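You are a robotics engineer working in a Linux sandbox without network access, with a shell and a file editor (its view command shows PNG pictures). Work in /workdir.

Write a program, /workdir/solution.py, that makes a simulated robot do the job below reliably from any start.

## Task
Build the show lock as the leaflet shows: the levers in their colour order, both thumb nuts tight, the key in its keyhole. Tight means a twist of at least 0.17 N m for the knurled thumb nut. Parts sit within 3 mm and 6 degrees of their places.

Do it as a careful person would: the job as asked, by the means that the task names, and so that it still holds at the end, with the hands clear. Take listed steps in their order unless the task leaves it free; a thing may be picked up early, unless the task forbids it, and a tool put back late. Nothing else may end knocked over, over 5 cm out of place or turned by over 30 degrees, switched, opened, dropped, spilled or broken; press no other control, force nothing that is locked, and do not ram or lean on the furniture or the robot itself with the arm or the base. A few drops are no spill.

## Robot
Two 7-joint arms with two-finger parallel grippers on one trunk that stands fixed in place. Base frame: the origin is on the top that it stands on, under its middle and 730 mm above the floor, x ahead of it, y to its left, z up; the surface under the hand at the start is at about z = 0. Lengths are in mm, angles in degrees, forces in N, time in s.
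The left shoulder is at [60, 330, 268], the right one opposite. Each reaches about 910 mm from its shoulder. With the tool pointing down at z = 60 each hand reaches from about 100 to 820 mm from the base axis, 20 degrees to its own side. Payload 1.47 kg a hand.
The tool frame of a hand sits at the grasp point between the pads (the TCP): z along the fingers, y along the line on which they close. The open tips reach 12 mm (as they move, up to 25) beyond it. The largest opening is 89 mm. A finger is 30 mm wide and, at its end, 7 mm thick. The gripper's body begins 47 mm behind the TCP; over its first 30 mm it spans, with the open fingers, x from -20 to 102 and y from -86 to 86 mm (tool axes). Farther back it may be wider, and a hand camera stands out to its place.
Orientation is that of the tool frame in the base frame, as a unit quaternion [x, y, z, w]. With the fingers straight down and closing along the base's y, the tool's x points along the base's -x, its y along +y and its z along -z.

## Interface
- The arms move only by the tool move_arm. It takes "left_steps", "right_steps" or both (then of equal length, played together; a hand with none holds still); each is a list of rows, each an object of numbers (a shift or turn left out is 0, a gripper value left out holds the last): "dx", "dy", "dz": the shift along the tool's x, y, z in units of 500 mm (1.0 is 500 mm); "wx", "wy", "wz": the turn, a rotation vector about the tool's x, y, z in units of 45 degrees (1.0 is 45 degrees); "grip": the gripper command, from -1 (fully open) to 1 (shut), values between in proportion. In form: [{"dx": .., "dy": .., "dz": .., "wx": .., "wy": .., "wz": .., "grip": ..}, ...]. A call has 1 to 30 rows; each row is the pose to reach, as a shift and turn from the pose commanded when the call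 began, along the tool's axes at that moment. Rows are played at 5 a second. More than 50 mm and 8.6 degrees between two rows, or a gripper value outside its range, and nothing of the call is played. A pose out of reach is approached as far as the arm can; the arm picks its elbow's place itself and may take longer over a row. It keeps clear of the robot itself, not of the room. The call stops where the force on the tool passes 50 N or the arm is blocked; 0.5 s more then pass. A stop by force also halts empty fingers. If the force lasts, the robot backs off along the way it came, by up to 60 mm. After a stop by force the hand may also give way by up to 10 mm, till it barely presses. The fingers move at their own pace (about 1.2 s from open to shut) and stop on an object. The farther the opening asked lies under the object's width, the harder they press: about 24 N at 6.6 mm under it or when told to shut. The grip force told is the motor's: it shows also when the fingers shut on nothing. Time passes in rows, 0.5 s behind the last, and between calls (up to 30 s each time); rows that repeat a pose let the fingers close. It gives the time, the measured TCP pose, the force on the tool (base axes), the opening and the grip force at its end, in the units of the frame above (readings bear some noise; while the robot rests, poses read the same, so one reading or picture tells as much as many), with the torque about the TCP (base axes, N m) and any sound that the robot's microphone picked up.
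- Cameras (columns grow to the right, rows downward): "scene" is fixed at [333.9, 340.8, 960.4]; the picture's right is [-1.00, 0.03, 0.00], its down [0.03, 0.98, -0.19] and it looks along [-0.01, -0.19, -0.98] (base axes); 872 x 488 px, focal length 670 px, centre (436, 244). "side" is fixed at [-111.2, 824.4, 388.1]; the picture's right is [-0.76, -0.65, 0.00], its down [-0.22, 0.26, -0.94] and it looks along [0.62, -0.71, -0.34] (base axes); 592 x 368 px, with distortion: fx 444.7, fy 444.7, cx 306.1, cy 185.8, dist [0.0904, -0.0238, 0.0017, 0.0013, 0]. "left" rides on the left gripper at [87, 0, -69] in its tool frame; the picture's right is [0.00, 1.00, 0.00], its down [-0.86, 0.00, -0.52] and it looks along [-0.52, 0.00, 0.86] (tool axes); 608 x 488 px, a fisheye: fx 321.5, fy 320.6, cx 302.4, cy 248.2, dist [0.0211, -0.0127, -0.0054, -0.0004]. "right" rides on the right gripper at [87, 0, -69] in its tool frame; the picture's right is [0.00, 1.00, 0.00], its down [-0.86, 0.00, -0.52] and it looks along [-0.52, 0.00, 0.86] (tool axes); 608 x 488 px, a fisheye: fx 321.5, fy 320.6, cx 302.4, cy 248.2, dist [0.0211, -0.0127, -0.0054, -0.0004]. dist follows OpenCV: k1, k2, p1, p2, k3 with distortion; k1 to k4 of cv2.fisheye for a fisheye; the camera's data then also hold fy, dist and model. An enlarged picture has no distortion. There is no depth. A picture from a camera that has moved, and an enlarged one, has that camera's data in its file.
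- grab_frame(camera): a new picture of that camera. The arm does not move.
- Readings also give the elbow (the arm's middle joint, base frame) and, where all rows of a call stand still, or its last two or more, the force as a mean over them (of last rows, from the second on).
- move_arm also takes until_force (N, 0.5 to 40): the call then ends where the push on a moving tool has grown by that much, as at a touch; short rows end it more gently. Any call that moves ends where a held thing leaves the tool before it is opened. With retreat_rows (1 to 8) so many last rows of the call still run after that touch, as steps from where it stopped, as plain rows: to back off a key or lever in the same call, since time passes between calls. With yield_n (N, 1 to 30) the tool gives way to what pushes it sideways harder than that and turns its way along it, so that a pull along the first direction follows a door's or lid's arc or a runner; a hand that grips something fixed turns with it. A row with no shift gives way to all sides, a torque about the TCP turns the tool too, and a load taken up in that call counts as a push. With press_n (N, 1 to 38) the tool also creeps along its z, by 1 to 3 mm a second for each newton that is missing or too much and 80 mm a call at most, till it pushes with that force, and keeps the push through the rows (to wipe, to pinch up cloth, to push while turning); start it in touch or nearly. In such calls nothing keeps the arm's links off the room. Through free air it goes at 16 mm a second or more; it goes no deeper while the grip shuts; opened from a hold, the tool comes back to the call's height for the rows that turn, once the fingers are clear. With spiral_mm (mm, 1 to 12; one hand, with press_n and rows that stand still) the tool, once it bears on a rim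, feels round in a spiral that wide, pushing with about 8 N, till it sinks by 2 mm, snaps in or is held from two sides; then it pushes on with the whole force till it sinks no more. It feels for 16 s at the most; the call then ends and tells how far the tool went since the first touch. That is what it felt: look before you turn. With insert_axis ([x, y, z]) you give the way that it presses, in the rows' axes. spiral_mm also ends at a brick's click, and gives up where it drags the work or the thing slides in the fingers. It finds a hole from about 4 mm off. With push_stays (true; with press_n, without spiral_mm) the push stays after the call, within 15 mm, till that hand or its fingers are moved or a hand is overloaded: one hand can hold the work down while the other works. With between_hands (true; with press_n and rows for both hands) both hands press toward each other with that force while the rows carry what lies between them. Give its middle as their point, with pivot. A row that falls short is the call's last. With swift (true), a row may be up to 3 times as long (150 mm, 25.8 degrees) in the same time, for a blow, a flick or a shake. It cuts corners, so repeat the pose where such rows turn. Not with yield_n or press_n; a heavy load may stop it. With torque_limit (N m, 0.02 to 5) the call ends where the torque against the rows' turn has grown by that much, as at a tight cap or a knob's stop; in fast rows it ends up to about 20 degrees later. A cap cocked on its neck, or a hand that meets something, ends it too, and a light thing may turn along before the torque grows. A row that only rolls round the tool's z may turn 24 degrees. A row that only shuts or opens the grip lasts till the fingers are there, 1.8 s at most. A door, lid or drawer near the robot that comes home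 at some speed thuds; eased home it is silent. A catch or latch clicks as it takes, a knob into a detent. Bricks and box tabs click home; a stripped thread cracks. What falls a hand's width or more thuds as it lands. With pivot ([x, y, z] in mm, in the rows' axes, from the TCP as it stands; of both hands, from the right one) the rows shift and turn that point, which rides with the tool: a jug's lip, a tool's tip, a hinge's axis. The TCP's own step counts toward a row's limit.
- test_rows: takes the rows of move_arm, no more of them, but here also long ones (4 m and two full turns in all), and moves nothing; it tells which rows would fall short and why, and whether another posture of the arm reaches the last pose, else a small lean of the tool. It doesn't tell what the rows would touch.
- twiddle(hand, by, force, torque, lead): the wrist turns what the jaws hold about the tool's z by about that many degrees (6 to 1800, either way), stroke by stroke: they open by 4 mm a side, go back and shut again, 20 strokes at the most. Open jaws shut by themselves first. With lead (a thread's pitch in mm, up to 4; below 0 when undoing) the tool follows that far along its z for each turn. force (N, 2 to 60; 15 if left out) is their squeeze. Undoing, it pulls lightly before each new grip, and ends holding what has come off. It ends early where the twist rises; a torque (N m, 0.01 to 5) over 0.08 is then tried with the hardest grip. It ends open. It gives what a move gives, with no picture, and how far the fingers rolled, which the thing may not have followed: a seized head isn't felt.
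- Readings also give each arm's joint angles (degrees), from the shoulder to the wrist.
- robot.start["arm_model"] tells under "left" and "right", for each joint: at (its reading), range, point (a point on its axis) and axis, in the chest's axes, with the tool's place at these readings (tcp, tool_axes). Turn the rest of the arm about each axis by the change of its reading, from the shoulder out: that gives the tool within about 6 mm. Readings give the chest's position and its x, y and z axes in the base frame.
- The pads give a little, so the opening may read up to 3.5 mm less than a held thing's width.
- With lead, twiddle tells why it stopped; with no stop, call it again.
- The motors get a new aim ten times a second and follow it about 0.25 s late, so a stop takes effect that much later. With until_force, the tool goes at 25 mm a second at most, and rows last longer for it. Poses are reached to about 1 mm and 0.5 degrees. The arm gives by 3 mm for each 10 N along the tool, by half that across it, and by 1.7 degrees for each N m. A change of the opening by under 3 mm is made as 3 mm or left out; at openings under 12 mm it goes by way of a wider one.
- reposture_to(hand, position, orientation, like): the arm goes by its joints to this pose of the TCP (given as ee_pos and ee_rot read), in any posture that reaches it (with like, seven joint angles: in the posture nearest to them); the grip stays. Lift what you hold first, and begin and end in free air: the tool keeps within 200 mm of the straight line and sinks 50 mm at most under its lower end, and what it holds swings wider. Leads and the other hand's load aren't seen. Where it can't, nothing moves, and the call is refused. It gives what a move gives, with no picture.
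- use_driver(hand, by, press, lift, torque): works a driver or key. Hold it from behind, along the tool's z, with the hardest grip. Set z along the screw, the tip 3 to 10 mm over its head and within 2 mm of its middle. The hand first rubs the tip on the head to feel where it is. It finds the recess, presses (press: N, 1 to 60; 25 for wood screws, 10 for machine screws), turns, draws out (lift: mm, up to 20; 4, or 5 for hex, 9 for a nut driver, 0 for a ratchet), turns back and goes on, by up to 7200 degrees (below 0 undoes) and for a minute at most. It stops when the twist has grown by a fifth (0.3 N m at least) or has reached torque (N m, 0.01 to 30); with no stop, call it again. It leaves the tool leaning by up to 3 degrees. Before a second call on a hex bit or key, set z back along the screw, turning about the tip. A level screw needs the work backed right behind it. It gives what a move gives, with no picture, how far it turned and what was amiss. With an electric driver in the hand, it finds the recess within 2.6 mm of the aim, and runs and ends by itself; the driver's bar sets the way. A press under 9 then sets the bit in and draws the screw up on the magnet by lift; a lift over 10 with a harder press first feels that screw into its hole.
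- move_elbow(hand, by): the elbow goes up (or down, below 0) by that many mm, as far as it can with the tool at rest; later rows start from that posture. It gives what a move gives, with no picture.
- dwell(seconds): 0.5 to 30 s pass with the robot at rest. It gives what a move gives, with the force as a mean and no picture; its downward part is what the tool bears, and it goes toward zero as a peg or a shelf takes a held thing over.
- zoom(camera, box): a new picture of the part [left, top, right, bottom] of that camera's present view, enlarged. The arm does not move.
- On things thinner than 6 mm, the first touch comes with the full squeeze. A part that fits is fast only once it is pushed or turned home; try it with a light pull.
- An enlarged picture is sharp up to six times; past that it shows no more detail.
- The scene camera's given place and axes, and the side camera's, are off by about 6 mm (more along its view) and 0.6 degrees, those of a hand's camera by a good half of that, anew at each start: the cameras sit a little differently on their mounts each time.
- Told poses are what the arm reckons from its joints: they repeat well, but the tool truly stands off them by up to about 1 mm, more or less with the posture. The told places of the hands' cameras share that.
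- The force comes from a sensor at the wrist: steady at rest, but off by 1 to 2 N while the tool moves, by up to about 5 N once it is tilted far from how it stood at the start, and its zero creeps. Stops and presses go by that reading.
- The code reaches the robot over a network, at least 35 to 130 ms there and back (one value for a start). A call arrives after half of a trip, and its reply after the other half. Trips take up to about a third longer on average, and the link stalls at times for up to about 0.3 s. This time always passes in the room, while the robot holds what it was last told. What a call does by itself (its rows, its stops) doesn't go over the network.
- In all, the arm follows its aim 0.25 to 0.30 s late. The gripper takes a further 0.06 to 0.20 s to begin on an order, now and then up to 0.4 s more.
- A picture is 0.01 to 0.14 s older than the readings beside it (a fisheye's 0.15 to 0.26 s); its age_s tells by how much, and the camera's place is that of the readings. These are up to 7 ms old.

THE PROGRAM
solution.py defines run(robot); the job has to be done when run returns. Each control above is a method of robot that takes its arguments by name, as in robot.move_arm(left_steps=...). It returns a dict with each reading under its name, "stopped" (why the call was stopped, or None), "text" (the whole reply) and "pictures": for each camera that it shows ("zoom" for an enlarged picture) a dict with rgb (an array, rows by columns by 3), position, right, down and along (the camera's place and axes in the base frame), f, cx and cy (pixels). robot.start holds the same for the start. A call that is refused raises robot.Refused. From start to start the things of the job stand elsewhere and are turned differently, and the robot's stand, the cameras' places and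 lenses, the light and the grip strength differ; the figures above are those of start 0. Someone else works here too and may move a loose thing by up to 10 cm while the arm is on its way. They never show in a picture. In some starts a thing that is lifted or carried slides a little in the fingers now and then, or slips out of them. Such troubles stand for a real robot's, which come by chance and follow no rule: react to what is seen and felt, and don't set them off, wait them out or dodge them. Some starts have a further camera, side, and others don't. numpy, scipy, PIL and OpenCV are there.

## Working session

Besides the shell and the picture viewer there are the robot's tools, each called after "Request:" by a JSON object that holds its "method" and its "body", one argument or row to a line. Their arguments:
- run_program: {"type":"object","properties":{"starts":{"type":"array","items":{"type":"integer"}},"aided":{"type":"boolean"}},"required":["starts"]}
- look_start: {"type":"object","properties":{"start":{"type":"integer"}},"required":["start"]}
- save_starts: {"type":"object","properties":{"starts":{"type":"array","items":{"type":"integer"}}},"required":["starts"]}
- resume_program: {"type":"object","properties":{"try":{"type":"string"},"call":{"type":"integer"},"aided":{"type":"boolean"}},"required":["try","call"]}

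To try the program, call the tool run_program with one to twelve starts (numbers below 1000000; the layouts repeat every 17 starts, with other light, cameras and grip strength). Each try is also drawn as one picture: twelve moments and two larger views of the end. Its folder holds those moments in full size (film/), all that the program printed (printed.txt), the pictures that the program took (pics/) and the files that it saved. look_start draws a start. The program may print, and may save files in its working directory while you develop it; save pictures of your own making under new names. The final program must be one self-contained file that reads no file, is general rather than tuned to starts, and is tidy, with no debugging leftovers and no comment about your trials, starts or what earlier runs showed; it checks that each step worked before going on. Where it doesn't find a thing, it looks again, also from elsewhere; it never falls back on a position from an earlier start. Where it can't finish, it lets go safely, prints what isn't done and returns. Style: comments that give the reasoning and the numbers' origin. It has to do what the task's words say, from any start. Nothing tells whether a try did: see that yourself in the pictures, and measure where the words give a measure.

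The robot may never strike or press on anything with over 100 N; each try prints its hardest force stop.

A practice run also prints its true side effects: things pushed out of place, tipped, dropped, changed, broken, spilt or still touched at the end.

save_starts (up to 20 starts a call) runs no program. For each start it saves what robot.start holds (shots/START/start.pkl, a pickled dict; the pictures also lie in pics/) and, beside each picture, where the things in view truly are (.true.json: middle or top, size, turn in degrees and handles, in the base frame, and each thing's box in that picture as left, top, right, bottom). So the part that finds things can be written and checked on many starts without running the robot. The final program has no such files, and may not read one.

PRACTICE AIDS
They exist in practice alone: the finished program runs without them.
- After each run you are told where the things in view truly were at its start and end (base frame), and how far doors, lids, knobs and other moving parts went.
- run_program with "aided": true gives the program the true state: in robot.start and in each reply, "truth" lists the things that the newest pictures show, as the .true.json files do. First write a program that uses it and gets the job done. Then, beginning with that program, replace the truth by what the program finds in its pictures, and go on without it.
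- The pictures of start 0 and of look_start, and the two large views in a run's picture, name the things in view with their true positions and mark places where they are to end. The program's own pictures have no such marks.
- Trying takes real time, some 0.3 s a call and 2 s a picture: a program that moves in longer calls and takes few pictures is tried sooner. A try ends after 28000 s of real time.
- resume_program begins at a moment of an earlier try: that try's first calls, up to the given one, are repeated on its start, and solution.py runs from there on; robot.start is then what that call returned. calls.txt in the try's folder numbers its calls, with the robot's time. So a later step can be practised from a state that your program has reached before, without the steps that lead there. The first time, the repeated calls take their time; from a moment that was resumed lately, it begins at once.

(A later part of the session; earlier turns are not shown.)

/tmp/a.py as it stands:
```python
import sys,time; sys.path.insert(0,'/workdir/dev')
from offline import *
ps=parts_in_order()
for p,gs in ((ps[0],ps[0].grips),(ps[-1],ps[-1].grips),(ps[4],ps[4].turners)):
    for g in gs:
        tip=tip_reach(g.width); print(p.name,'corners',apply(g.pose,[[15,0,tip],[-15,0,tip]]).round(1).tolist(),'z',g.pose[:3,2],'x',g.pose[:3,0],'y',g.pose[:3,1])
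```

```bash
cd /workdir; wc -l src/*.py; cat dev/build.sh; cat dev/l.sh
```

```text
    28 src/00_head.py
    62 src/10_geometry.py
   181 src/20_shapes.py
    74 src/25_parts.py
   182 src/30_vision.py
    33 src/35_colour.py
   273 src/40_arm.py
   147 src/45_job.py
   184 src/50_table.py
   332 src/60_bench.py
   184 src/65_plan.py
   357 src/70_build.py
  2037 total
#!/bin/bash
cd /workdir; cat src/*.py > solution.py
for a in "$@"; do cat dev/$a.py >> solution.py; done
python3 -m py_compile solution.py && rm -rf __pycache__ && wc -l solution.py
#!/bin/bash
# l.sh RUN from to [all]: log lines between sim times
f=/workdir/runs/$1/log.txt
awk -v a=$2 -v b=$3 '{t=substr($1,2)+0} t>=a&&t<=b' $f | if [ -n "$4" ]; then cat; else grep -v "^[^]]*\] *\(  \|travel\|feel\|settle\)"; fi | cut -c1-${W:-210}
```

```bash
cd /workdir; cat src/00_head.py src/10_geometry.py src/40_arm.py
```

```text
"""Builds the show lock as its leaflet shows.

The hand cameras do all the seeing. Each thing has an edge model; colour says where to look,
and fitting the model to an enlarged picture says exactly where it is. The cameras are first
calibrated on the lock case. Before a part goes in, the part in the fingers and the case are
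measured from the same spot, so that slips and the arm's own errors cancel. Every step is
checked by touch and by sight before the next begins.

Sizes were measured on close pictures of the parts, seats on the leaflet's view from above.
"""
from collections import Counter, namedtuple
from contextlib import suppress
from dataclasses import dataclass, field
from functools import cache, cached_property
from itertools import chain, compress, islice, product

import cv2
import numpy as np
from numpy.linalg import inv
from scipy.optimize import least_squares
from scipy.spatial import ConvexHull
from scipy.spatial.transform import Rotation


class Trouble(Exception):
    """A step did not work out; it may be worth another attempt."""


# ---------------------------------------------------------------------------------------
# Poses: 4 x 4 matrices, millimetres and degrees
# ---------------------------------------------------------------------------------------

UP = np.array([0.0, 0.0, 1.0])


def pose(x=0.0, y=0.0, z=0.0, yaw=0.0, pitch=0.0, roll=0.0):
    T = np.eye(4)
    T[:3, :3] = Rotation.from_euler("ZYX", [yaw, pitch, roll], degrees=True).as_matrix()
    T[:3, 3] = x, y, z
    return T


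def step(v):
    """The pose of a 6-vector: a shift and a rotation vector in degrees."""
    T = np.eye(4)
    T[:3, :3] = cv2.Rodrigues(np.radians(np.asarray(v[3:], float)))[0]
    T[:3, 3] = v[:3]
    return T


def between(A, B):
    """The 6-vector that leads from A to B, in A's axes."""
    D = inv(A) @ B
    return np.r_[D[:3, 3], Rotation.from_matrix(D[:3, :3]).as_rotvec(degrees=True)]


def apply(T, points):
    return np.asarray(points, float) @ T[:3, :3].T + T[:3, 3]


def unit(v):
    return v / (np.linalg.norm(v, axis=-1, keepdims=True) + 1e-12)


def angle(a, b):
    return np.degrees(np.arccos(np.clip(unit(a) @ unit(b), -1, 1)))


def raised(T, dz):
    return pose(z=dz) @ T


def yaw_of(T):
    return np.degrees(np.arctan2(T[1, 0], T[0, 0]))


def lean_of(T):
    """Angle between the pose's z axis and straight up."""
    return angle(T[:3, 2], UP)


def wrap(angle, period=360.0):
    return (angle + period / 2) % period - period / 2


def downward(x, y, z, yaw, tilt=0.0):
    """Tool pointing down, its camera looking toward yaw; tilt swings the fingers that way."""
    return pose(x, y, z, yaw, pitch=180 - tilt)


# ---------------------------------------------------------------------------------------
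# An arm with its gripper and camera
# ---------------------------------------------------------------------------------------

OPEN = 88.7
CARRY = 165.0       # TCP height at which any held part passes over the key, the tallest thing
ELBOW_ROOM = 240.0  # from this distance to its shoulder on, a hand can take any twist
SWUNG = [-150, 44, 121, 113, -37, 94, 33]  # joints of the left arm with its elbow behind it


def tip_reach(gap):
    """How far the finger tips reach beyond the TCP (felt on the table at these openings)."""
    return np.interp(gap, [0, 13, 22, 31, 40, 53, 67, OPEN],
                     [24.8, 25.5, 25.4, 25.0, 24.4, 22.8, 19.8, 12.0])


def finger_shape(gap):
    """Both fingers in the tool's frame: a plate, and a narrower backing that ends short of it.

    They are drawn 0.7 mm too thick, because edges that sink into the soft pads mislead.
    """
    tip, y = tip_reach(gap), gap / 2
    return Shape(*(Prism(rect(-half, half, *sorted((side * near, side * far))), tip - 60, end, (), "")
                   for side in (1, -1)
                   for half, near, far, end in ((15.5, y - 0.7, y + 7.5, tip + 0.5),
                                                (8.5, y + 7, y + 14, tip - 6))))


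@cache
def pad_points(gap):
    """Points just inside both fingers' plates, in the tool's frame."""
    return np.array([(x, side * (gap / 2 + out), tip_reach(gap) - up) for x, side, out, up
                     in product(np.arange(-15, 16, 2.5), (1, -1), (0.8, 5), np.arange(0, 40, 2.5))])


@cache
def hand_points(gap):
    """Points on the hand's outside, in the tool's frame, for keeping it clear of things."""
    tip, y = tip_reach(gap), gap / 2
    half = [(x, y + out, tip) for x in range(-15, 16, 3) for out in (0, 3.5, 7)]
    half += [(x, y + out, tip - up) for x in (-15, 15) for out in (0, 7) for up in range(4, 40, 5)]
    half += [(x, y + out, tip - 7) for x in range(-8, 9, 4) for out in (10, 13)]
    half += [(x, y + 14, tip - 40) for x in (-14, 14)]
    half += [(0, y + 30, tip - 55), (0, y + 47, tip - 66)]
    half += [(x, b, z) for b in (0, 25, 48) for x, z in ((-20, -47), (24, -47))]
    half += [(x, b, z) for b in (0, 22) for x, z in ((-56, -76), (-56, -116), (68, -72),
                                                     (87, -57), (105, -66), (105, -100))]
    half += [(r * np.cos(a), r * np.sin(a), z) for a in np.linspace(0, np.pi, 5)
             for r, z in ((45, -130), (45, -190), (55, -250), (55, -310))]
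    return np.vstack([half, np.multiply(half, [1, -1, 1])])


def eased(length, stride):
    """Shares of a way, row by row: speeding up and slowing down, no row longer than stride."""
    n = int(1.5 * length / stride) + 2
    u = np.arange(1, n + 1) / n
    return u * u * (3 - 2 * u)


class Arm:
    def __init__(self, robot, side, readings):
        self.robot, self.side, self.readings = robot, side, readings
        self.sign = 1 if side == "left" else -1
        # The right forearm passes over other people's things, so it must not come down low.
        self.most_tilt = 71 if side == "left" else 46
        self.shoulder = np.add(robot.start["arm_model"][side]["point"][0],
                               robot.start["chest position"])
        self.lens = robot.start["pictures"][side]
        self.mount = inv(self.pose) @ View(self.lens).told
        self.fix, self.calibrated, self.stuck = np.eye(4), False, False

    # --- readings

    def call(self, name, **arguments):
        try:
            reply = getattr(self.robot, name)(**arguments)
        except self.robot.Refused as refusal:
            raise Trouble(f"{name} was refused: {refusal}") from refusal
        self.readings.update({k: v for k, v in reply.items() if k.startswith(("left_", "right_"))})
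        return reply

    @property
    def pose(self):
        T = np.eye(4)
        T[:3, :3] = Rotation.from_quat(self.readings[self.side + "_ee_rot"]).as_matrix()
        T[:3, 3] = self.readings[self.side + "_ee_pos"]
        return T

    @property
    def gap(self):
        return self.readings[self.side + "_finger_gap"]

    @property
    def joints(self):
        return self.readings[self.side + "_joint angles"]

    # --- plain moves

    def rows(self, poses):
        rows, start, last = [], self.pose, np.zeros(3)
        for T in poses:
            v = between(start, T)
            other_way = v[3:] * (1 - 360 / (np.linalg.norm(v[3:]) + 1e-9))
            last = min(v[3:], other_way, key=lambda w: np.linalg.norm(w - last))
            rows.append(dict(zip(("dx", "dy", "dz", "wx", "wy", "wz"),
                                 np.r_[v[:3] / 500, last / 45].tolist())))
        return {self.side + "_steps": rows}

    def play(self, poses, **options):
        """Runs through the poses; returns why it was stopped, if it was."""
        for i in range(0, len(poses), 30):
            stopped = self.call("move_arm", **self.rows(poses[i:i + 30]), **options)["stopped"]
            if stopped and "left the tool" in stopped:
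                raise Trouble("the part has slipped out of the fingers")
            if stopped:
                return stopped
        return None

    def line(self, target, stride=30.0, start=None):
        start = self.pose if start is None else start
        v = between(start, target)
        length = max(np.linalg.norm(v[:3]), np.linalg.norm(v[3:]) * stride / 6)
        return [start @ step(v * s) for s in eased(length, stride)]

    def run(self, poses):
        stopped = self.play(poses)
        if stopped:
            raise Trouble(f"the {self.side} arm was stopped: {stopped}")
        if np.abs(between(self.pose, poses[-1])).max() > 6:
            self.stuck = True
            raise Trouble(f"the {self.side} arm has fallen short of its goal")

    def move(self, target, stride=30.0):
        self.run(self.line(target, stride) + [target] * 2)

    def settle(self, target):
        """The motors' aim comes in steps of 1 mm and 0.46 degrees; this finds the nearest."""
        if np.abs(between(self.pose, target)).max() > 2:
            self.move(target, 12)
        for _ in range(4):
            shift, turn = (target - self.pose)[:3, 3], between(self.pose, target)[3:]
            shift *= np.abs(shift) > 0.55
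            turn *= np.abs(turn) > 0.33
            if not shift.any() and not turn.any():
                return
            self.run([pose(*shift) @ self.pose @ step(np.r_[0, 0, 0, turn])] * 3)

    def feel(self, target, force=4.0, stride=2.0):
        """Goes straight to the target but stops at a touch; returns the way that is left."""
        start = self.pose
        v = between(start, target)
        n = int(np.linalg.norm(v[:3]) / stride) + 1
        self.play([start @ step(v * k / n) for k in range(1, n + 1)] + [target], until_force=force)
        return between(self.pose, target)[:3] @ v[:3] / (np.linalg.norm(v[:3]) + 1e-9)

    def set_gap(self, gap):
        grip = float(np.clip(1 - 2 * gap / OPEN, -1, 1))
        self.call("move_arm", **{self.side + "_steps": [{"grip": grip}] * 2})

    # --- longer ways

    def polar(self, T):
        """Bearing and distance from the shoulder, height, the wrist's twist, and its lean."""
        dx, dy = T[:2, 3] - self.shoulder[:2]
        bearing, yaw = np.degrees(np.arctan2(dy, dx)), yaw_of(T) + 180
        lean = between(downward(*T[:3, 3], yaw), T)[3:]
        return np.r_[bearing, np.hypot(dx, dy), T[2, 3], wrap(yaw - bearing - 180), lean]

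    def from_polar(self, p):
        a = np.radians(p[0])
        x, y = self.shoulder[:2] + p[1] * np.array([np.cos(a), np.sin(a)])
        return downward(x, y, p[2], p[3] + p[0] + 180) @ step(np.r_[0, 0, 0, p[4:]])

    def way(self, goal):
        """Up, round the shoulder and down. The wrist never twists through its end stop."""
        a, b = self.polar(self.pose), self.polar(goal)
        joint = self.sign * self.joints[6]
        a[3] = joint + wrap(a[3] - joint)
        high = [np.maximum(p, np.r_[-999, ELBOW_ROOM, CARRY, [-999] * 4]) for p in (a, b)]
        # Farther to the side than this stand the camera's post and the other arm.
        ahead = [np.r_[np.clip(p[0], -68, 68), p[1:]] for p in high]
        corners = [a, high[0], *ahead, high[1], b]
        poses = []
        for p, q in zip(corners, corners[1:]):
            d = q - p
            turn = np.linalg.norm(np.r_[d[0] + d[3], d[4:]]) + np.linalg.norm(d[4:]) / 2
            length = max(np.linalg.norm([np.radians(d[0]) * max(p[1], q[1]), d[1], d[2]]), 5 * turn)
            if length > 0.5:
                poses += [self.from_polar(p + d * s) for s in eased(length, 38)]
        return poses + [goal]

    def reaches(self, goal, *then):
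        poses = self.way(goal)
        keep = np.unique(np.linspace(0, len(poses) - 1, 30 - len(then)).round().astype(int))
        try:
            reply = self.call("test_rows", **self.rows([poses[i] for i in keep] + list(then)))
        except Trouble:
            return False
        return "every row is in reach" in reply["text"]

    def travel(self, goal):
        self.run(self.way(goal) + [goal])

    def retire(self, bearing, swung=False):
        """Goes out into free air and sorts the joints there; the left shoulder may swing round."""
        twist = 0 if swung else np.clip(self.polar(self.pose)[3], -90, 90)
        T = self.from_polar([bearing, 400, 330, twist, 0, 0, 0])
        if self.reaches(T):
            self.travel(T)
        like = SWUNG if swung else [-self.sign * float(bearing), -20, 0, 120, 0, 75, self.sign * twist]
        self.call("reposture_to", hand=self.side, position=T[:3, 3].tolist(), like=like,
                  orientation=Rotation.from_matrix(T[:3, :3]).as_quat().tolist())
        self.stuck = False

    def unwind(self):
        """Long ways can wind the shoulder's joints against each other, toward their stops."""
        if self.stuck or abs(self.joints[2]) > 40:
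            self.retire(np.clip(self.polar(self.pose)[0], -40, 55))

    def strain(self, T):
        """A rough measure of how awkward a pose is; infinite if it is not worth testing."""
        wrist = apply(T, [0, 0, -300])[:2]
        own, other = (np.linalg.norm(wrist - self.shoulder[:2] * [1, side]) for side in (1, -1))
        # If the tool points far outward, the wrist flips over and the elbow drops.
        tilt, outward = 180 - lean_of(T), 90 - angle(T[:3, 2], (T[:3, 3] - self.shoulder) * [1, 1, 0])
        if (not 165 < own < 735 or other < 110 or tilt > self.most_tilt
                or outward > (40 if tilt < 46 else 15)):
            return np.inf
        twist = abs(self.polar(T)[3])
        return (max(0, ELBOW_ROOM - own) / 10 + max(0, own - 650) / 12 + max(0, 190 - other) / 15
                + max(0, twist - 140) / 10 + twist / 300)

    # --- seeing

    def aim(self, point, distance, twist, tilt, apart_from=None):
        """Takes the camera to where it looks straight at the point; False if it cannot.

        If another eye is given, the two have to look from directions 20 degrees apart.
        """
        T = downward(0, 0, 0, self.polar(pose(*point))[0] + 180 + twist, tilt)
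        eye = point - distance * (T @ self.mount)[:3, 2]
        if apart_from is not None and angle(eye - point, apart_from - point) < 20:
            return False
        T = pose(*(eye - (T @ self.mount)[:3, 3])) @ T
        if not self.reaches(T):
            return False
        self.travel(T)
        self.rest()
        return True

    def rest(self):
        """A picture is up to 0.26 s older than its pose, so the arm has to stand still first."""
        self.call("dwell", seconds=0.5)

    def view(self, picture):
        return View(picture, self.fix, [(finger_shape(self.gap), self.pose)])

    def look(self):
        return self.view(self.call("grab_frame", camera=self.side)["pictures"][self.side])

    def look_closely(self, points, margin):
        """An enlarged picture that just holds the points, with a margin (mm) round them."""
        lens = View(self.lens)
        lens.pose = self.pose @ self.mount @ self.fix
        height, width = lens.image.shape[:2]
        uv = np.clip(lens.project(points), 0, [width, height])
        margin *= self.lens["f"] / np.linalg.norm(points.mean(0) - lens.eye)
        half = np.clip(np.ptp(uv, axis=0).max() / 2 + margin, width / 12, height / 2)
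        middle = np.clip((uv.min(0) + uv.max(0)) / 2, half, [width - half, height - half])
        box = np.r_[middle - half, middle + half].tolist()
        return self.view(self.call("zoom", camera=self.side, box=box)["pictures"]["zoom"])
```

```bash
cd /workdir; cat src/45_job.py src/50_table.py
```

```text
# ---------------------------------------------------------------------------------------
# The job: which parts, in what order, where they go and how they are held
# ---------------------------------------------------------------------------------------

# pose is the tool's in the part's frame; the penalty ranks grips that would all do.
Grip = namedtuple("Grip", "pose width penalty", defaults=(0.0,))
# A place where the pads can close on a part, across its x, y or z, or on a round section.
Pinch = namedtuple("Pinch", "point across width")
X, Y, Z, ROUND = 0, 1, 2, None
ALL_ROUND = range(0, 360, 20)
# Any farther, and the camera (positive tilts) or the gripper's body would meet the table.
TILTS = (0, 15, -15, 25, 35, -30, -45, -55)


def grips(x, y, tip, width, yaws, penalty=0.0):
    """Upright grips with the finger tips at (x, y, tip)."""
    return [Grip(downward(x, y, tip + tip_reach(width), yaw), width, penalty) for yaw in yaws]


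def corner_grips(frame, x, z, depth, width, yaws_and_tilts, penalty):
    """Tilted grips. The fingers' lower edge passes through (x, 0, z) and ends depth beyond it."""
    return [Grip(frame @ downward(x, 0, z, yaw, tilt) @ pose(-15 * np.sign(tilt), 0, depth - tip_reach(width)),
                 width, penalty) for yaw, tilt in yaws_and_tilts]


@dataclass(eq=False)
class Part:
    name: str
    shape: Shape
    colour: str
    patch: tuple             # least and greatest area of that colour, seen from above
    period: int = 360        # it is the same after this turn; 0 if it is round
    rests: tuple = (0,)      # heights at which it waits
    seat: np.ndarray = None  # its place in the case
    entry: float = 0.0       # height of its underside just above what it has to go into or over
    grips: list = field(default_factory=list)    # those that it can be put in with
    pinches: list = field(default_factory=list)  # for moving it to a better place first
    turners: list = field(default_factory=list)  # grips for turning it right side up
    flips: bool = False      # it is the same upside down
    snag: float = 6.0        # least height above its place at which it could get stuck
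    pose: np.ndarray = None  # on the table, or in the case once it is seated
    seated: bool = False
    last_seen: np.ndarray = None
    failed: list = field(default_factory=list)   # poses that have been tried in vain
    fumbles: int = 0         # how often in a row it could not be taken

    @property
    def turns(self):
        return range(0, 360, self.period) if self.period else ALL_ROUND

    def failures(self, T, within=15):
        return sum(np.abs(between(T, U)).max() < within for U in self.failed)

    def off_upright(self, down):
        """How far it would be from lying as it can be put in from; the key may lie flat."""
        turn = angle(down, -UP)
        return abs(turn - 90) if self.shape is KEY else min(turn, 180 - turn) if self.flips else turn

    def pinch_grips(self):
        """Ways to pinch it however it lies, with the tool tilted about its closing line."""
        floor = self.shape.lowest(self.pose) + 0.8
        for point, across, width in self.pinches:
            point, axis = apply(self.pose, point), self.pose[:3, Z if across is ROUND else across]
            bearing, rise = np.degrees(np.arctan2(axis[1], axis[0])), 90 - angle(axis, UP)
            if across is ROUND:
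                sides = product(ALL_ROUND if abs(rise) > 72 else (bearing, bearing + 180), [0])
            else:
                # A slight lean is put right by the pads as they close.
                roll = rise * (abs(rise) > 8)
                sides = [(bearing - 90, roll), (bearing + 90, -roll)] if abs(rise) < 35 else []
            for (yaw, roll), tilt, x in product(sides, TILTS, range(-10, 11, 5)):
                # The point lies x off the pads' middle, and no deeper in than the floor allows.
                T = pose(*point, yaw, roll=roll) @ downward(0, 0, 0, 0, tilt)
                T = T @ pose(-x, 0, -tip_reach(width))
                deepest = (apply(T, hand_points(width + 2))[:, 2].min() - floor) / -T[2, 2]
                for depth in np.arange(min(9, deepest), min(2.5, point[2] - floor - 0.6), -3):
                    grip = inv(self.pose) @ T @ pose(z=depth)
                    if not self.shape.contains(apply(grip, pad_points(width))).any():
                        yield Grip(grip, width, (abs(tilt) + abs(roll) + abs(x)) / 10 + (9 - depth) / 2)

    def presses(self):
        """Ways to set the shut fingers on top of it."""
        points = apply(self.pose, self.shape.whole.points)
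        middle = apply(self.pose, self.shape.balance)
        for spot in [middle, *(0.7 * points + 0.3 * middle)[::len(points) // 8]]:
            under = np.linalg.norm(points[:, :2] - spot[:2], axis=1) < 16
            for yaw, tilt in product(range(0, 360, 30), (0, 25)) if under.any() else ():
                yield from corner_grips(inv(self.pose) @ pose(*spot[:2], 0, yaw), 0, points[under, 2].max(),
                                        0, 0, [(0, tilt)], np.linalg.norm(spot - middle) / 10 + tilt / 5)


def parts_in_order():
    parts = [
        # No finger fits between latch and wall, so it is held where its head sticks out. Where
        # the robot's own body is in the way there, the hand leans over the case.
        Part("latch bar", LATCH, "steel", (300, 1800), seat=pose(25, 33, FLOOR), entry=RIM + 3,
             grips=grips(43, 0, 3, 13.4, [0]) + corner_grips(pose(), 28, 24, 23, 13.4, [(0, 25)], 6),
             pinches=[Pinch((31, 0, 10), Y, 13.4), Pinch((31, 0, 10), Z, 20),
                      Pinch((37, -4, 10), X, 27.9), Pinch((37, -4, 16), X, 27.9),
                      *(Pinch((x, 0, 4), *side) for x in (-25, 0) for side in ((Y, 5.7), (Z, 8)))]),
        # The pivot stands at the very end of the bolt's slot; 0.3 mm inward gives it room.
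        Part("bolt", BOLT, "brass", (1300, 4000), seat=pose(21.4, 2, FLOOR), entry=RIM + 3,
             grips=grips(36.9, 0, 7, 37.4, [90, 270]),
             pinches=[Pinch((30, 0, 10.6), Y, 21.6), Pinch((34, 0, 10.6), Z, 20),
                      Pinch((44, 0, 10.6), Y, 21.6), Pinch((44, 0, 10.6), Z, 20),
                      Pinch((36.9, 0, 11), X, 37.4), Pinch((36.9, 0, 16), X, 37.4),
                      Pinch((0, 0, 1.8), Y, 16)]),
        # Holding the sleeve 3 mm off centre keeps the fingers from the wall.
        Part("sleeve", SLEEVE, "copper", (50, 600), seat=pose(*KEYWAY, FLOOR), entry=FLOOR + 7,
             grips=grips(0, 3, 13, 15, [90, 270]), flips=True, snag=4,
             pinches=[Pinch((0, 0, z), ROUND, 15) for z in (4.5, 11.5, 18.5)]
             + [Pinch((0, 0, 11.5), Z, 23)]),
        Part("follower", FOLLOWER, "brass", (130, 900), 180, seat=pose(*FOLLOWER_SEAT, FLOOR),
             entry=FLOOR + 7, grips=grips(0, 0, 25.3, 13.6, ALL_ROUND), snag=3.5,
             pinches=[Pinch((0, 0, z), ROUND, 13.6) for z in (3, 25, 29)] + [Pinch((0, 0, 16), Z, 32)])]
    # Levers are held at the window end, where the fingers miss the sleeve. On their ribs the
    # finger tips can reach below them.
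    for layer, name in enumerate(("red", "blue", "gold", "green", "purple")):
        parts.append(Part(name + " lever", LEVER, name.replace("gold", "brass"), (700, 2200),
                          rests=(18, 0), seat=pose(-1, 2, FLOOR + 3.55 + 3 * layer), entry=RIM + 3,
                          grips=grips(27, 0, -1.5, 30, [0, 180]) + grips(27, 0, 0.3, 30, [0, 180], 9),
                          pinches=[Pinch((3, 0, 1.5), Y, 30), Pinch((18, 0, 1.5), Y, 30),
                                   Pinch((-0.2, 0, 1.5), X, 58.5), Pinch((22, 0, 1.5), Z, 3),
                                   Pinch((-15, 0, 1.5), Z, 3)],
                          turners=corner_grips(pose(z=3, roll=180), 23, 0.2, 0, 30,
                                               [(180, 25), (0, -50)], 3)))
    parts += [
        Part("collar", COLLAR, "steel", (40, 330), 0, (18, 0), seat=pose(*PIVOT, FLOOR + 18.55),
             entry=RIM + 3, grips=grips(0, 0, 0.8, 15, ALL_ROUND), flips=True, snag=3,
             pinches=[Pinch((0, 0, 2.5), ROUND, 15), Pinch((0, 0, 2.5), Z, 4.6)]),
        Part("cover", COVER, "black", (130, 750), rests=(18, 9, 0), seat=pose(0, 0, RIM + 0.1),
             entry=STUD_TOP + 3, grips=grips(-4, 10, 8, 17, [0, 180]),
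             pinches=[Pinch((-4, 10, 17), ROUND, 17)])]
    parts += [Part("nut", NUT, "brass", (250, 750), 0, seat=pose(*stud, RIM + 4.05),
                   entry=STUD_TOP + 3, grips=grips(0, 0, 4.5, 23, ALL_ROUND),
                   pinches=[Pinch((0, 0, z), ROUND, 23) for z in (6, 11)] + [Pinch((0, 0, 6.5), Z, 13)])
              for stud in STUDS]
    # A key that lies flat is taken across its bow, by a hand that leans before and after.
    flat = [grip for side in (0, 180) for grip in corner_grips(
        pose(yaw=side, pitch=90), -64.5, -0.9, 0, 25.8, [(180, -45), (180, -55), (0, 35)], 20)]
    # Its weight is all on its bit's side; with its foot that way too, it stands straight.
    return parts + [Part("key", KEY, "steel", (200, 1000), entry=RIM + 8,
                         seat=pose(KEYWAY[0], KEYWAY[1] - 0.5, FLOOR),
                         grips=grips(0, 0, 57, 4, [90, 270]) + flat,
                         pinches=[Pinch((0, 0, 64.5), Y, 25.8), Pinch((0, -4.3, 12), Y, 14.7)])]


# ---------------------------------------------------------------------------------------
# The table from above: where the hand has room, and where a part may be
# ---------------------------------------------------------------------------------------

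def disc(size):
    return cv2.getStructuringElement(cv2.MORPH_ELLIPSE, (int(size), int(size)))


def opened(mask, size):
    return cv2.morphologyEx(mask.astype(np.uint8), cv2.MORPH_OPEN, np.ones((size, size))) > 0


def covered(view, uv, things, margin):
    """Which of these picture coordinates the things cover, with a margin in pixels."""
    mask = np.zeros(view.image.shape[:2], np.uint8)
    for shape, T in things:
        for block in shape.blocks:
            cv2.fillConvexPoly(mask, cv2.convexHull(view.project(apply(T, block)).astype(np.int32)), 1)
    mask = cv2.dilate(mask, disc(2 * margin + 1))
    return cv2.remap(mask, uv.astype(np.float32), None, cv2.INTER_NEAREST) > 0


class TableMap:
    """A plan of the table in cells of a square millimetre."""

    def __init__(self, feet):
        self.grid = plan_grid(330, 150, 0, 430, 610, 1.0)
        self.free = np.zeros(self.grid.shape[:2], bool)
        self.whiteness = np.zeros(self.free.shape, np.int16)
        # How far each cell is from the robot's own feet. They hide and shade the mat round them.
        self.apart = np.min([np.linalg.norm(self.grid[..., :2] - centre, axis=2) - radius
                             for centre, radius in feet], axis=0)

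    def add(self, view):
        """Wherever one picture shows the mat, nothing stands; paper is white in most of them."""
        uv = view.project(self.grid)
        rays = self.grid - view.eye
        good = view.covers(uv) & (np.hypot(rays[..., 0], rays[..., 1]) < -1.3 * rays[..., 2])
        good &= ~covered(view, uv, view.blockers, 6)
        rgb, mat = view.colours(uv), mat_colour(view.image)
        self.free |= opened(coloured(rgb, mat, "mat") & good, 7)
        self.whiteness += good * (2 * coloured(rgb, mat, "steel") - 1)

    def cells(self, points):
        return np.round(points[..., :2] - self.grid[0, 0, :2]).astype(np.int32)

    def on_mat(self, points):
        j, i = np.clip(self.cells(points), 0, np.array(self.free.shape[::-1]) - 1).T
        return self.free[i, j].all()

    def explain(self, shape, T):
        """What the pictures showed here is a known thing, which is drawn wherever it now is."""
        mask = np.zeros(self.free.shape, np.uint8)
        cv2.fillConvexPoly(mask, cv2.convexHull(self.cells(apply(T, shape.corners))), 1)
        mask = cv2.dilate(mask, disc(17)) > 0
        self.whiteness[mask] = 0
        if shape.lowest(T) < 5:
            self.free |= mask

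    def room(self, things, clutter):
        """Returns a function: by how many mm (up to 14) do these points miss everything?

        clutter is the height assumed for whatever is neither mat nor known. White paper beyond
        the parts is a leaflet, which rises 1.6 mm for each mm, up to 270 mm.
        """
        white = opened((self.whiteness > 0) & ~self.free & (self.grid[..., 0] > 450), 6)
        paper = np.cumsum(cv2.dilate(white.astype(np.uint8), np.ones((41, 1))), axis=1) > 0
        slope = np.minimum(1.6 * np.cumsum(paper, axis=1), 270)
        # To the left of the last of the mat, the table has ended.
        table = np.cumsum(self.free[::-1], axis=0)[::-1] > 0
        unknown = opened(table & ~self.free, 3) & (self.apart > 30)
        heights = np.where(self.apart < 0, 999, np.maximum(slope, clutter) * unknown).astype(np.float32)
        for shape, T in things:
            for prism, block in zip(shape.prisms, shape.blocks):
                corners = apply(T, block)
                cells = self.cells(corners)
                upright = lean_of(T @ prism.frame) < 10
                line = cells[len(cells) // 2:] if upright else cv2.convexHull(cells)
                layer = cv2.fillPoly(np.zeros_like(heights), [line], corners[:, 2].max())
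                heights = np.maximum(heights, layer)
        margins = np.array([0, 1, 2, 4, 8, 14])
        layers = np.array([cv2.dilate(heights, disc(2 * m + 1)) for m in margins])

        def room(points):
            j, i = np.clip(self.cells(points), 0, np.array(heights.shape[::-1]) - 1).T
            # Finger tips may just graze what they stand over; the arm gives that much.
            return margins[(points[:, 2] + 0.5 > layers[:, i, j]).all(1)].max(initial=-1)
        return room


def colour_mark(shape):
    """The point of an upright shape that the middle of its patch of colour shows."""
    return {CASE: (0, 0, 30), BLOCK: (0, 0, 30), COVER: (-4, 10, 16), LATCH: (10, 0, 12),
            BOLT: (6, 0, 12)}.get(shape, (0, 0, 0.6 * shape.high[2]))


def patches(view, part, lookalikes=(), fallen=False):
    """Places where the picture shows about as much of the part's colour as the part has.

    A fallen part may show much less of it, and lie on anything.
    """
    cell, half = 1.2, 0.8 * view.eye[2]
    grid = plan_grid(*view.eye[:2], part.rests[0] + colour_mark(part.shape)[2], half, half, cell)
    uv = view.project(grid)
    seen = view.covers(uv) & (np.linalg.norm(grid[..., :2] - view.eye[:2], axis=2) < half)
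    seen &= ~covered(view, uv, view.blockers, 6)
    rgb, mat = view.colours(uv), mat_colour(view.image)
    ground, wood = coloured(rgb, mat, "mat"), coloured(rgb, mat, "wood")
    mask = coloured(rgb, mat, part.colour) & ~ground & seen & ~covered(view, uv, lookalikes, 2)
    mask = cv2.morphologyEx(opened(mask, 2).astype(np.uint8), cv2.MORPH_CLOSE,
                            disc(7 if part.shape.radius > 35 and part.colour == "steel" else 3))
    # Things lie on the mat or on wooden rests; the leaflet's pictures do not.
    ground |= wood & (len(part.rests) > 1 or fallen)
    ground |= coloured(rgb, mat, "black") & fallen
    _, labels, stats, centres = cv2.connectedComponentsWithStats(mask)
    cut = set(labels[cv2.dilate((~seen).astype(np.uint8), disc(5)) > 0])
    least, most = np.multiply(part.patch, (0.3, 1.5) if fallen else 1) / cell ** 2
    found = []
    for label, (_, _, width, depth, count) in enumerate(stats):
        compact = max(width, depth) * cell < 2 * part.shape.radius + part.shape.high[2] + 4
        if label not in cut and compact and least < count < most:
            spot = grid[0, 0] + np.r_[centres[label] * cell, 0]
            near = (np.linalg.norm(grid - spot, axis=2) < part.shape.radius + 25) & seen
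            if ground[near].mean() > (0.15 if fallen else 0.3):
                found.append(spot)
    return sorted(found, key=lambda spot: np.linalg.norm(spot - view.eye))


def yaw_step(shape):
    """Between turns so close together, the part's ends move by less than 3 mm."""
    return np.clip(150 / shape.radius, 2.5, 10)


def recognise(part, view, spot):
    """Tries the part upright, at every turn and resting height, about the spot of its colour."""
    shape, mark, fits = part.shape, colour_mark(part.shape), []
    for rest in part.rests:
        # The cover may have slid half off its rest.
        leans = [(12, 0), (-12, 0), (0, 14), (0, -14)] if rest == 9 else [(0, 0)]
        poses = [pose(*view.along(spot, rest + mark[2]), yaw, *lean) @ inv(pose(*mark))
                 for yaw in np.arange(0, part.period or 1, yaw_step(shape)) for lean in leans]
        starts = search(shape, view, poses, 6 + 0.15 * shape.radius, 4)
        fits.append(best_fit(shape, starts, [view], lying_freedom(shape)))
    return max(fits, key=lambda f: f.score)


@cache
def attitudes(part, level):
    """Directions of the part that may point down, on level ground or else anywhere."""
    # A spiral spreads them evenly, 20 degrees apart.
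    z, a = np.linspace(-1, 1, 101), 2.4 * np.arange(101)
    chosen = []
    for down in np.c_[np.sqrt(1 - z * z) * np.cos(a), np.sqrt(1 - z * z) * np.sin(a), z]:
        down = part.shape.settles(down) if level else down
        # Long things do not come to rest on end, nor the cover with its knob down.
        on_end = np.ptp(part.shape.corners @ down) > 75 or part.shape is COVER and down[2] > 0
        if not on_end and all(angle(apply(pose(yaw=turn), down), other) > 12
                              for other in chosen for turn in part.turns):
            chosen.append(down)
    return chosen


def recognise_fallen(part, view, spot, known, level):
    """Tries the part in those attitudes, on whatever is known to be there."""
    shape, ray = part.shape, np.array([view.along(spot, z) for z in range(70, 0, -1)])
    floor = max(ray[other.contains(apply(inv(T), ray)), 2].max(initial=0) for other, T in known)
    poses = []
    for down in attitudes(part, level):
        T = shape.laid(pose(), down)
        centre = apply(T, shape.centre)
        poses += [pose(*view.along(spot, floor + centre[2]), yaw) @ pose(*-centre) @ T
                  for yaw in np.arange(0, 360, 1.5 * yaw_step(shape))]
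    starts = search(shape.whole, view, poses, 10 + 0.6 * shape.radius, 12)
    return best_fit(shape.whole, starts, [view], (9, 9, 9, 12, 12, 12), 3,
                    [thing for thing in known if thing[0] is not COVER])


def lying_freedom(shape):
    """A thing at rest may have shifted and turned, but hardly risen or tipped."""
    if shape is COVER:
        return 9, 9, 9, 9, 9, 9
    return 9, 9, (5 if shape is CASE else 0.5), 0.3, 0.3, 9
```

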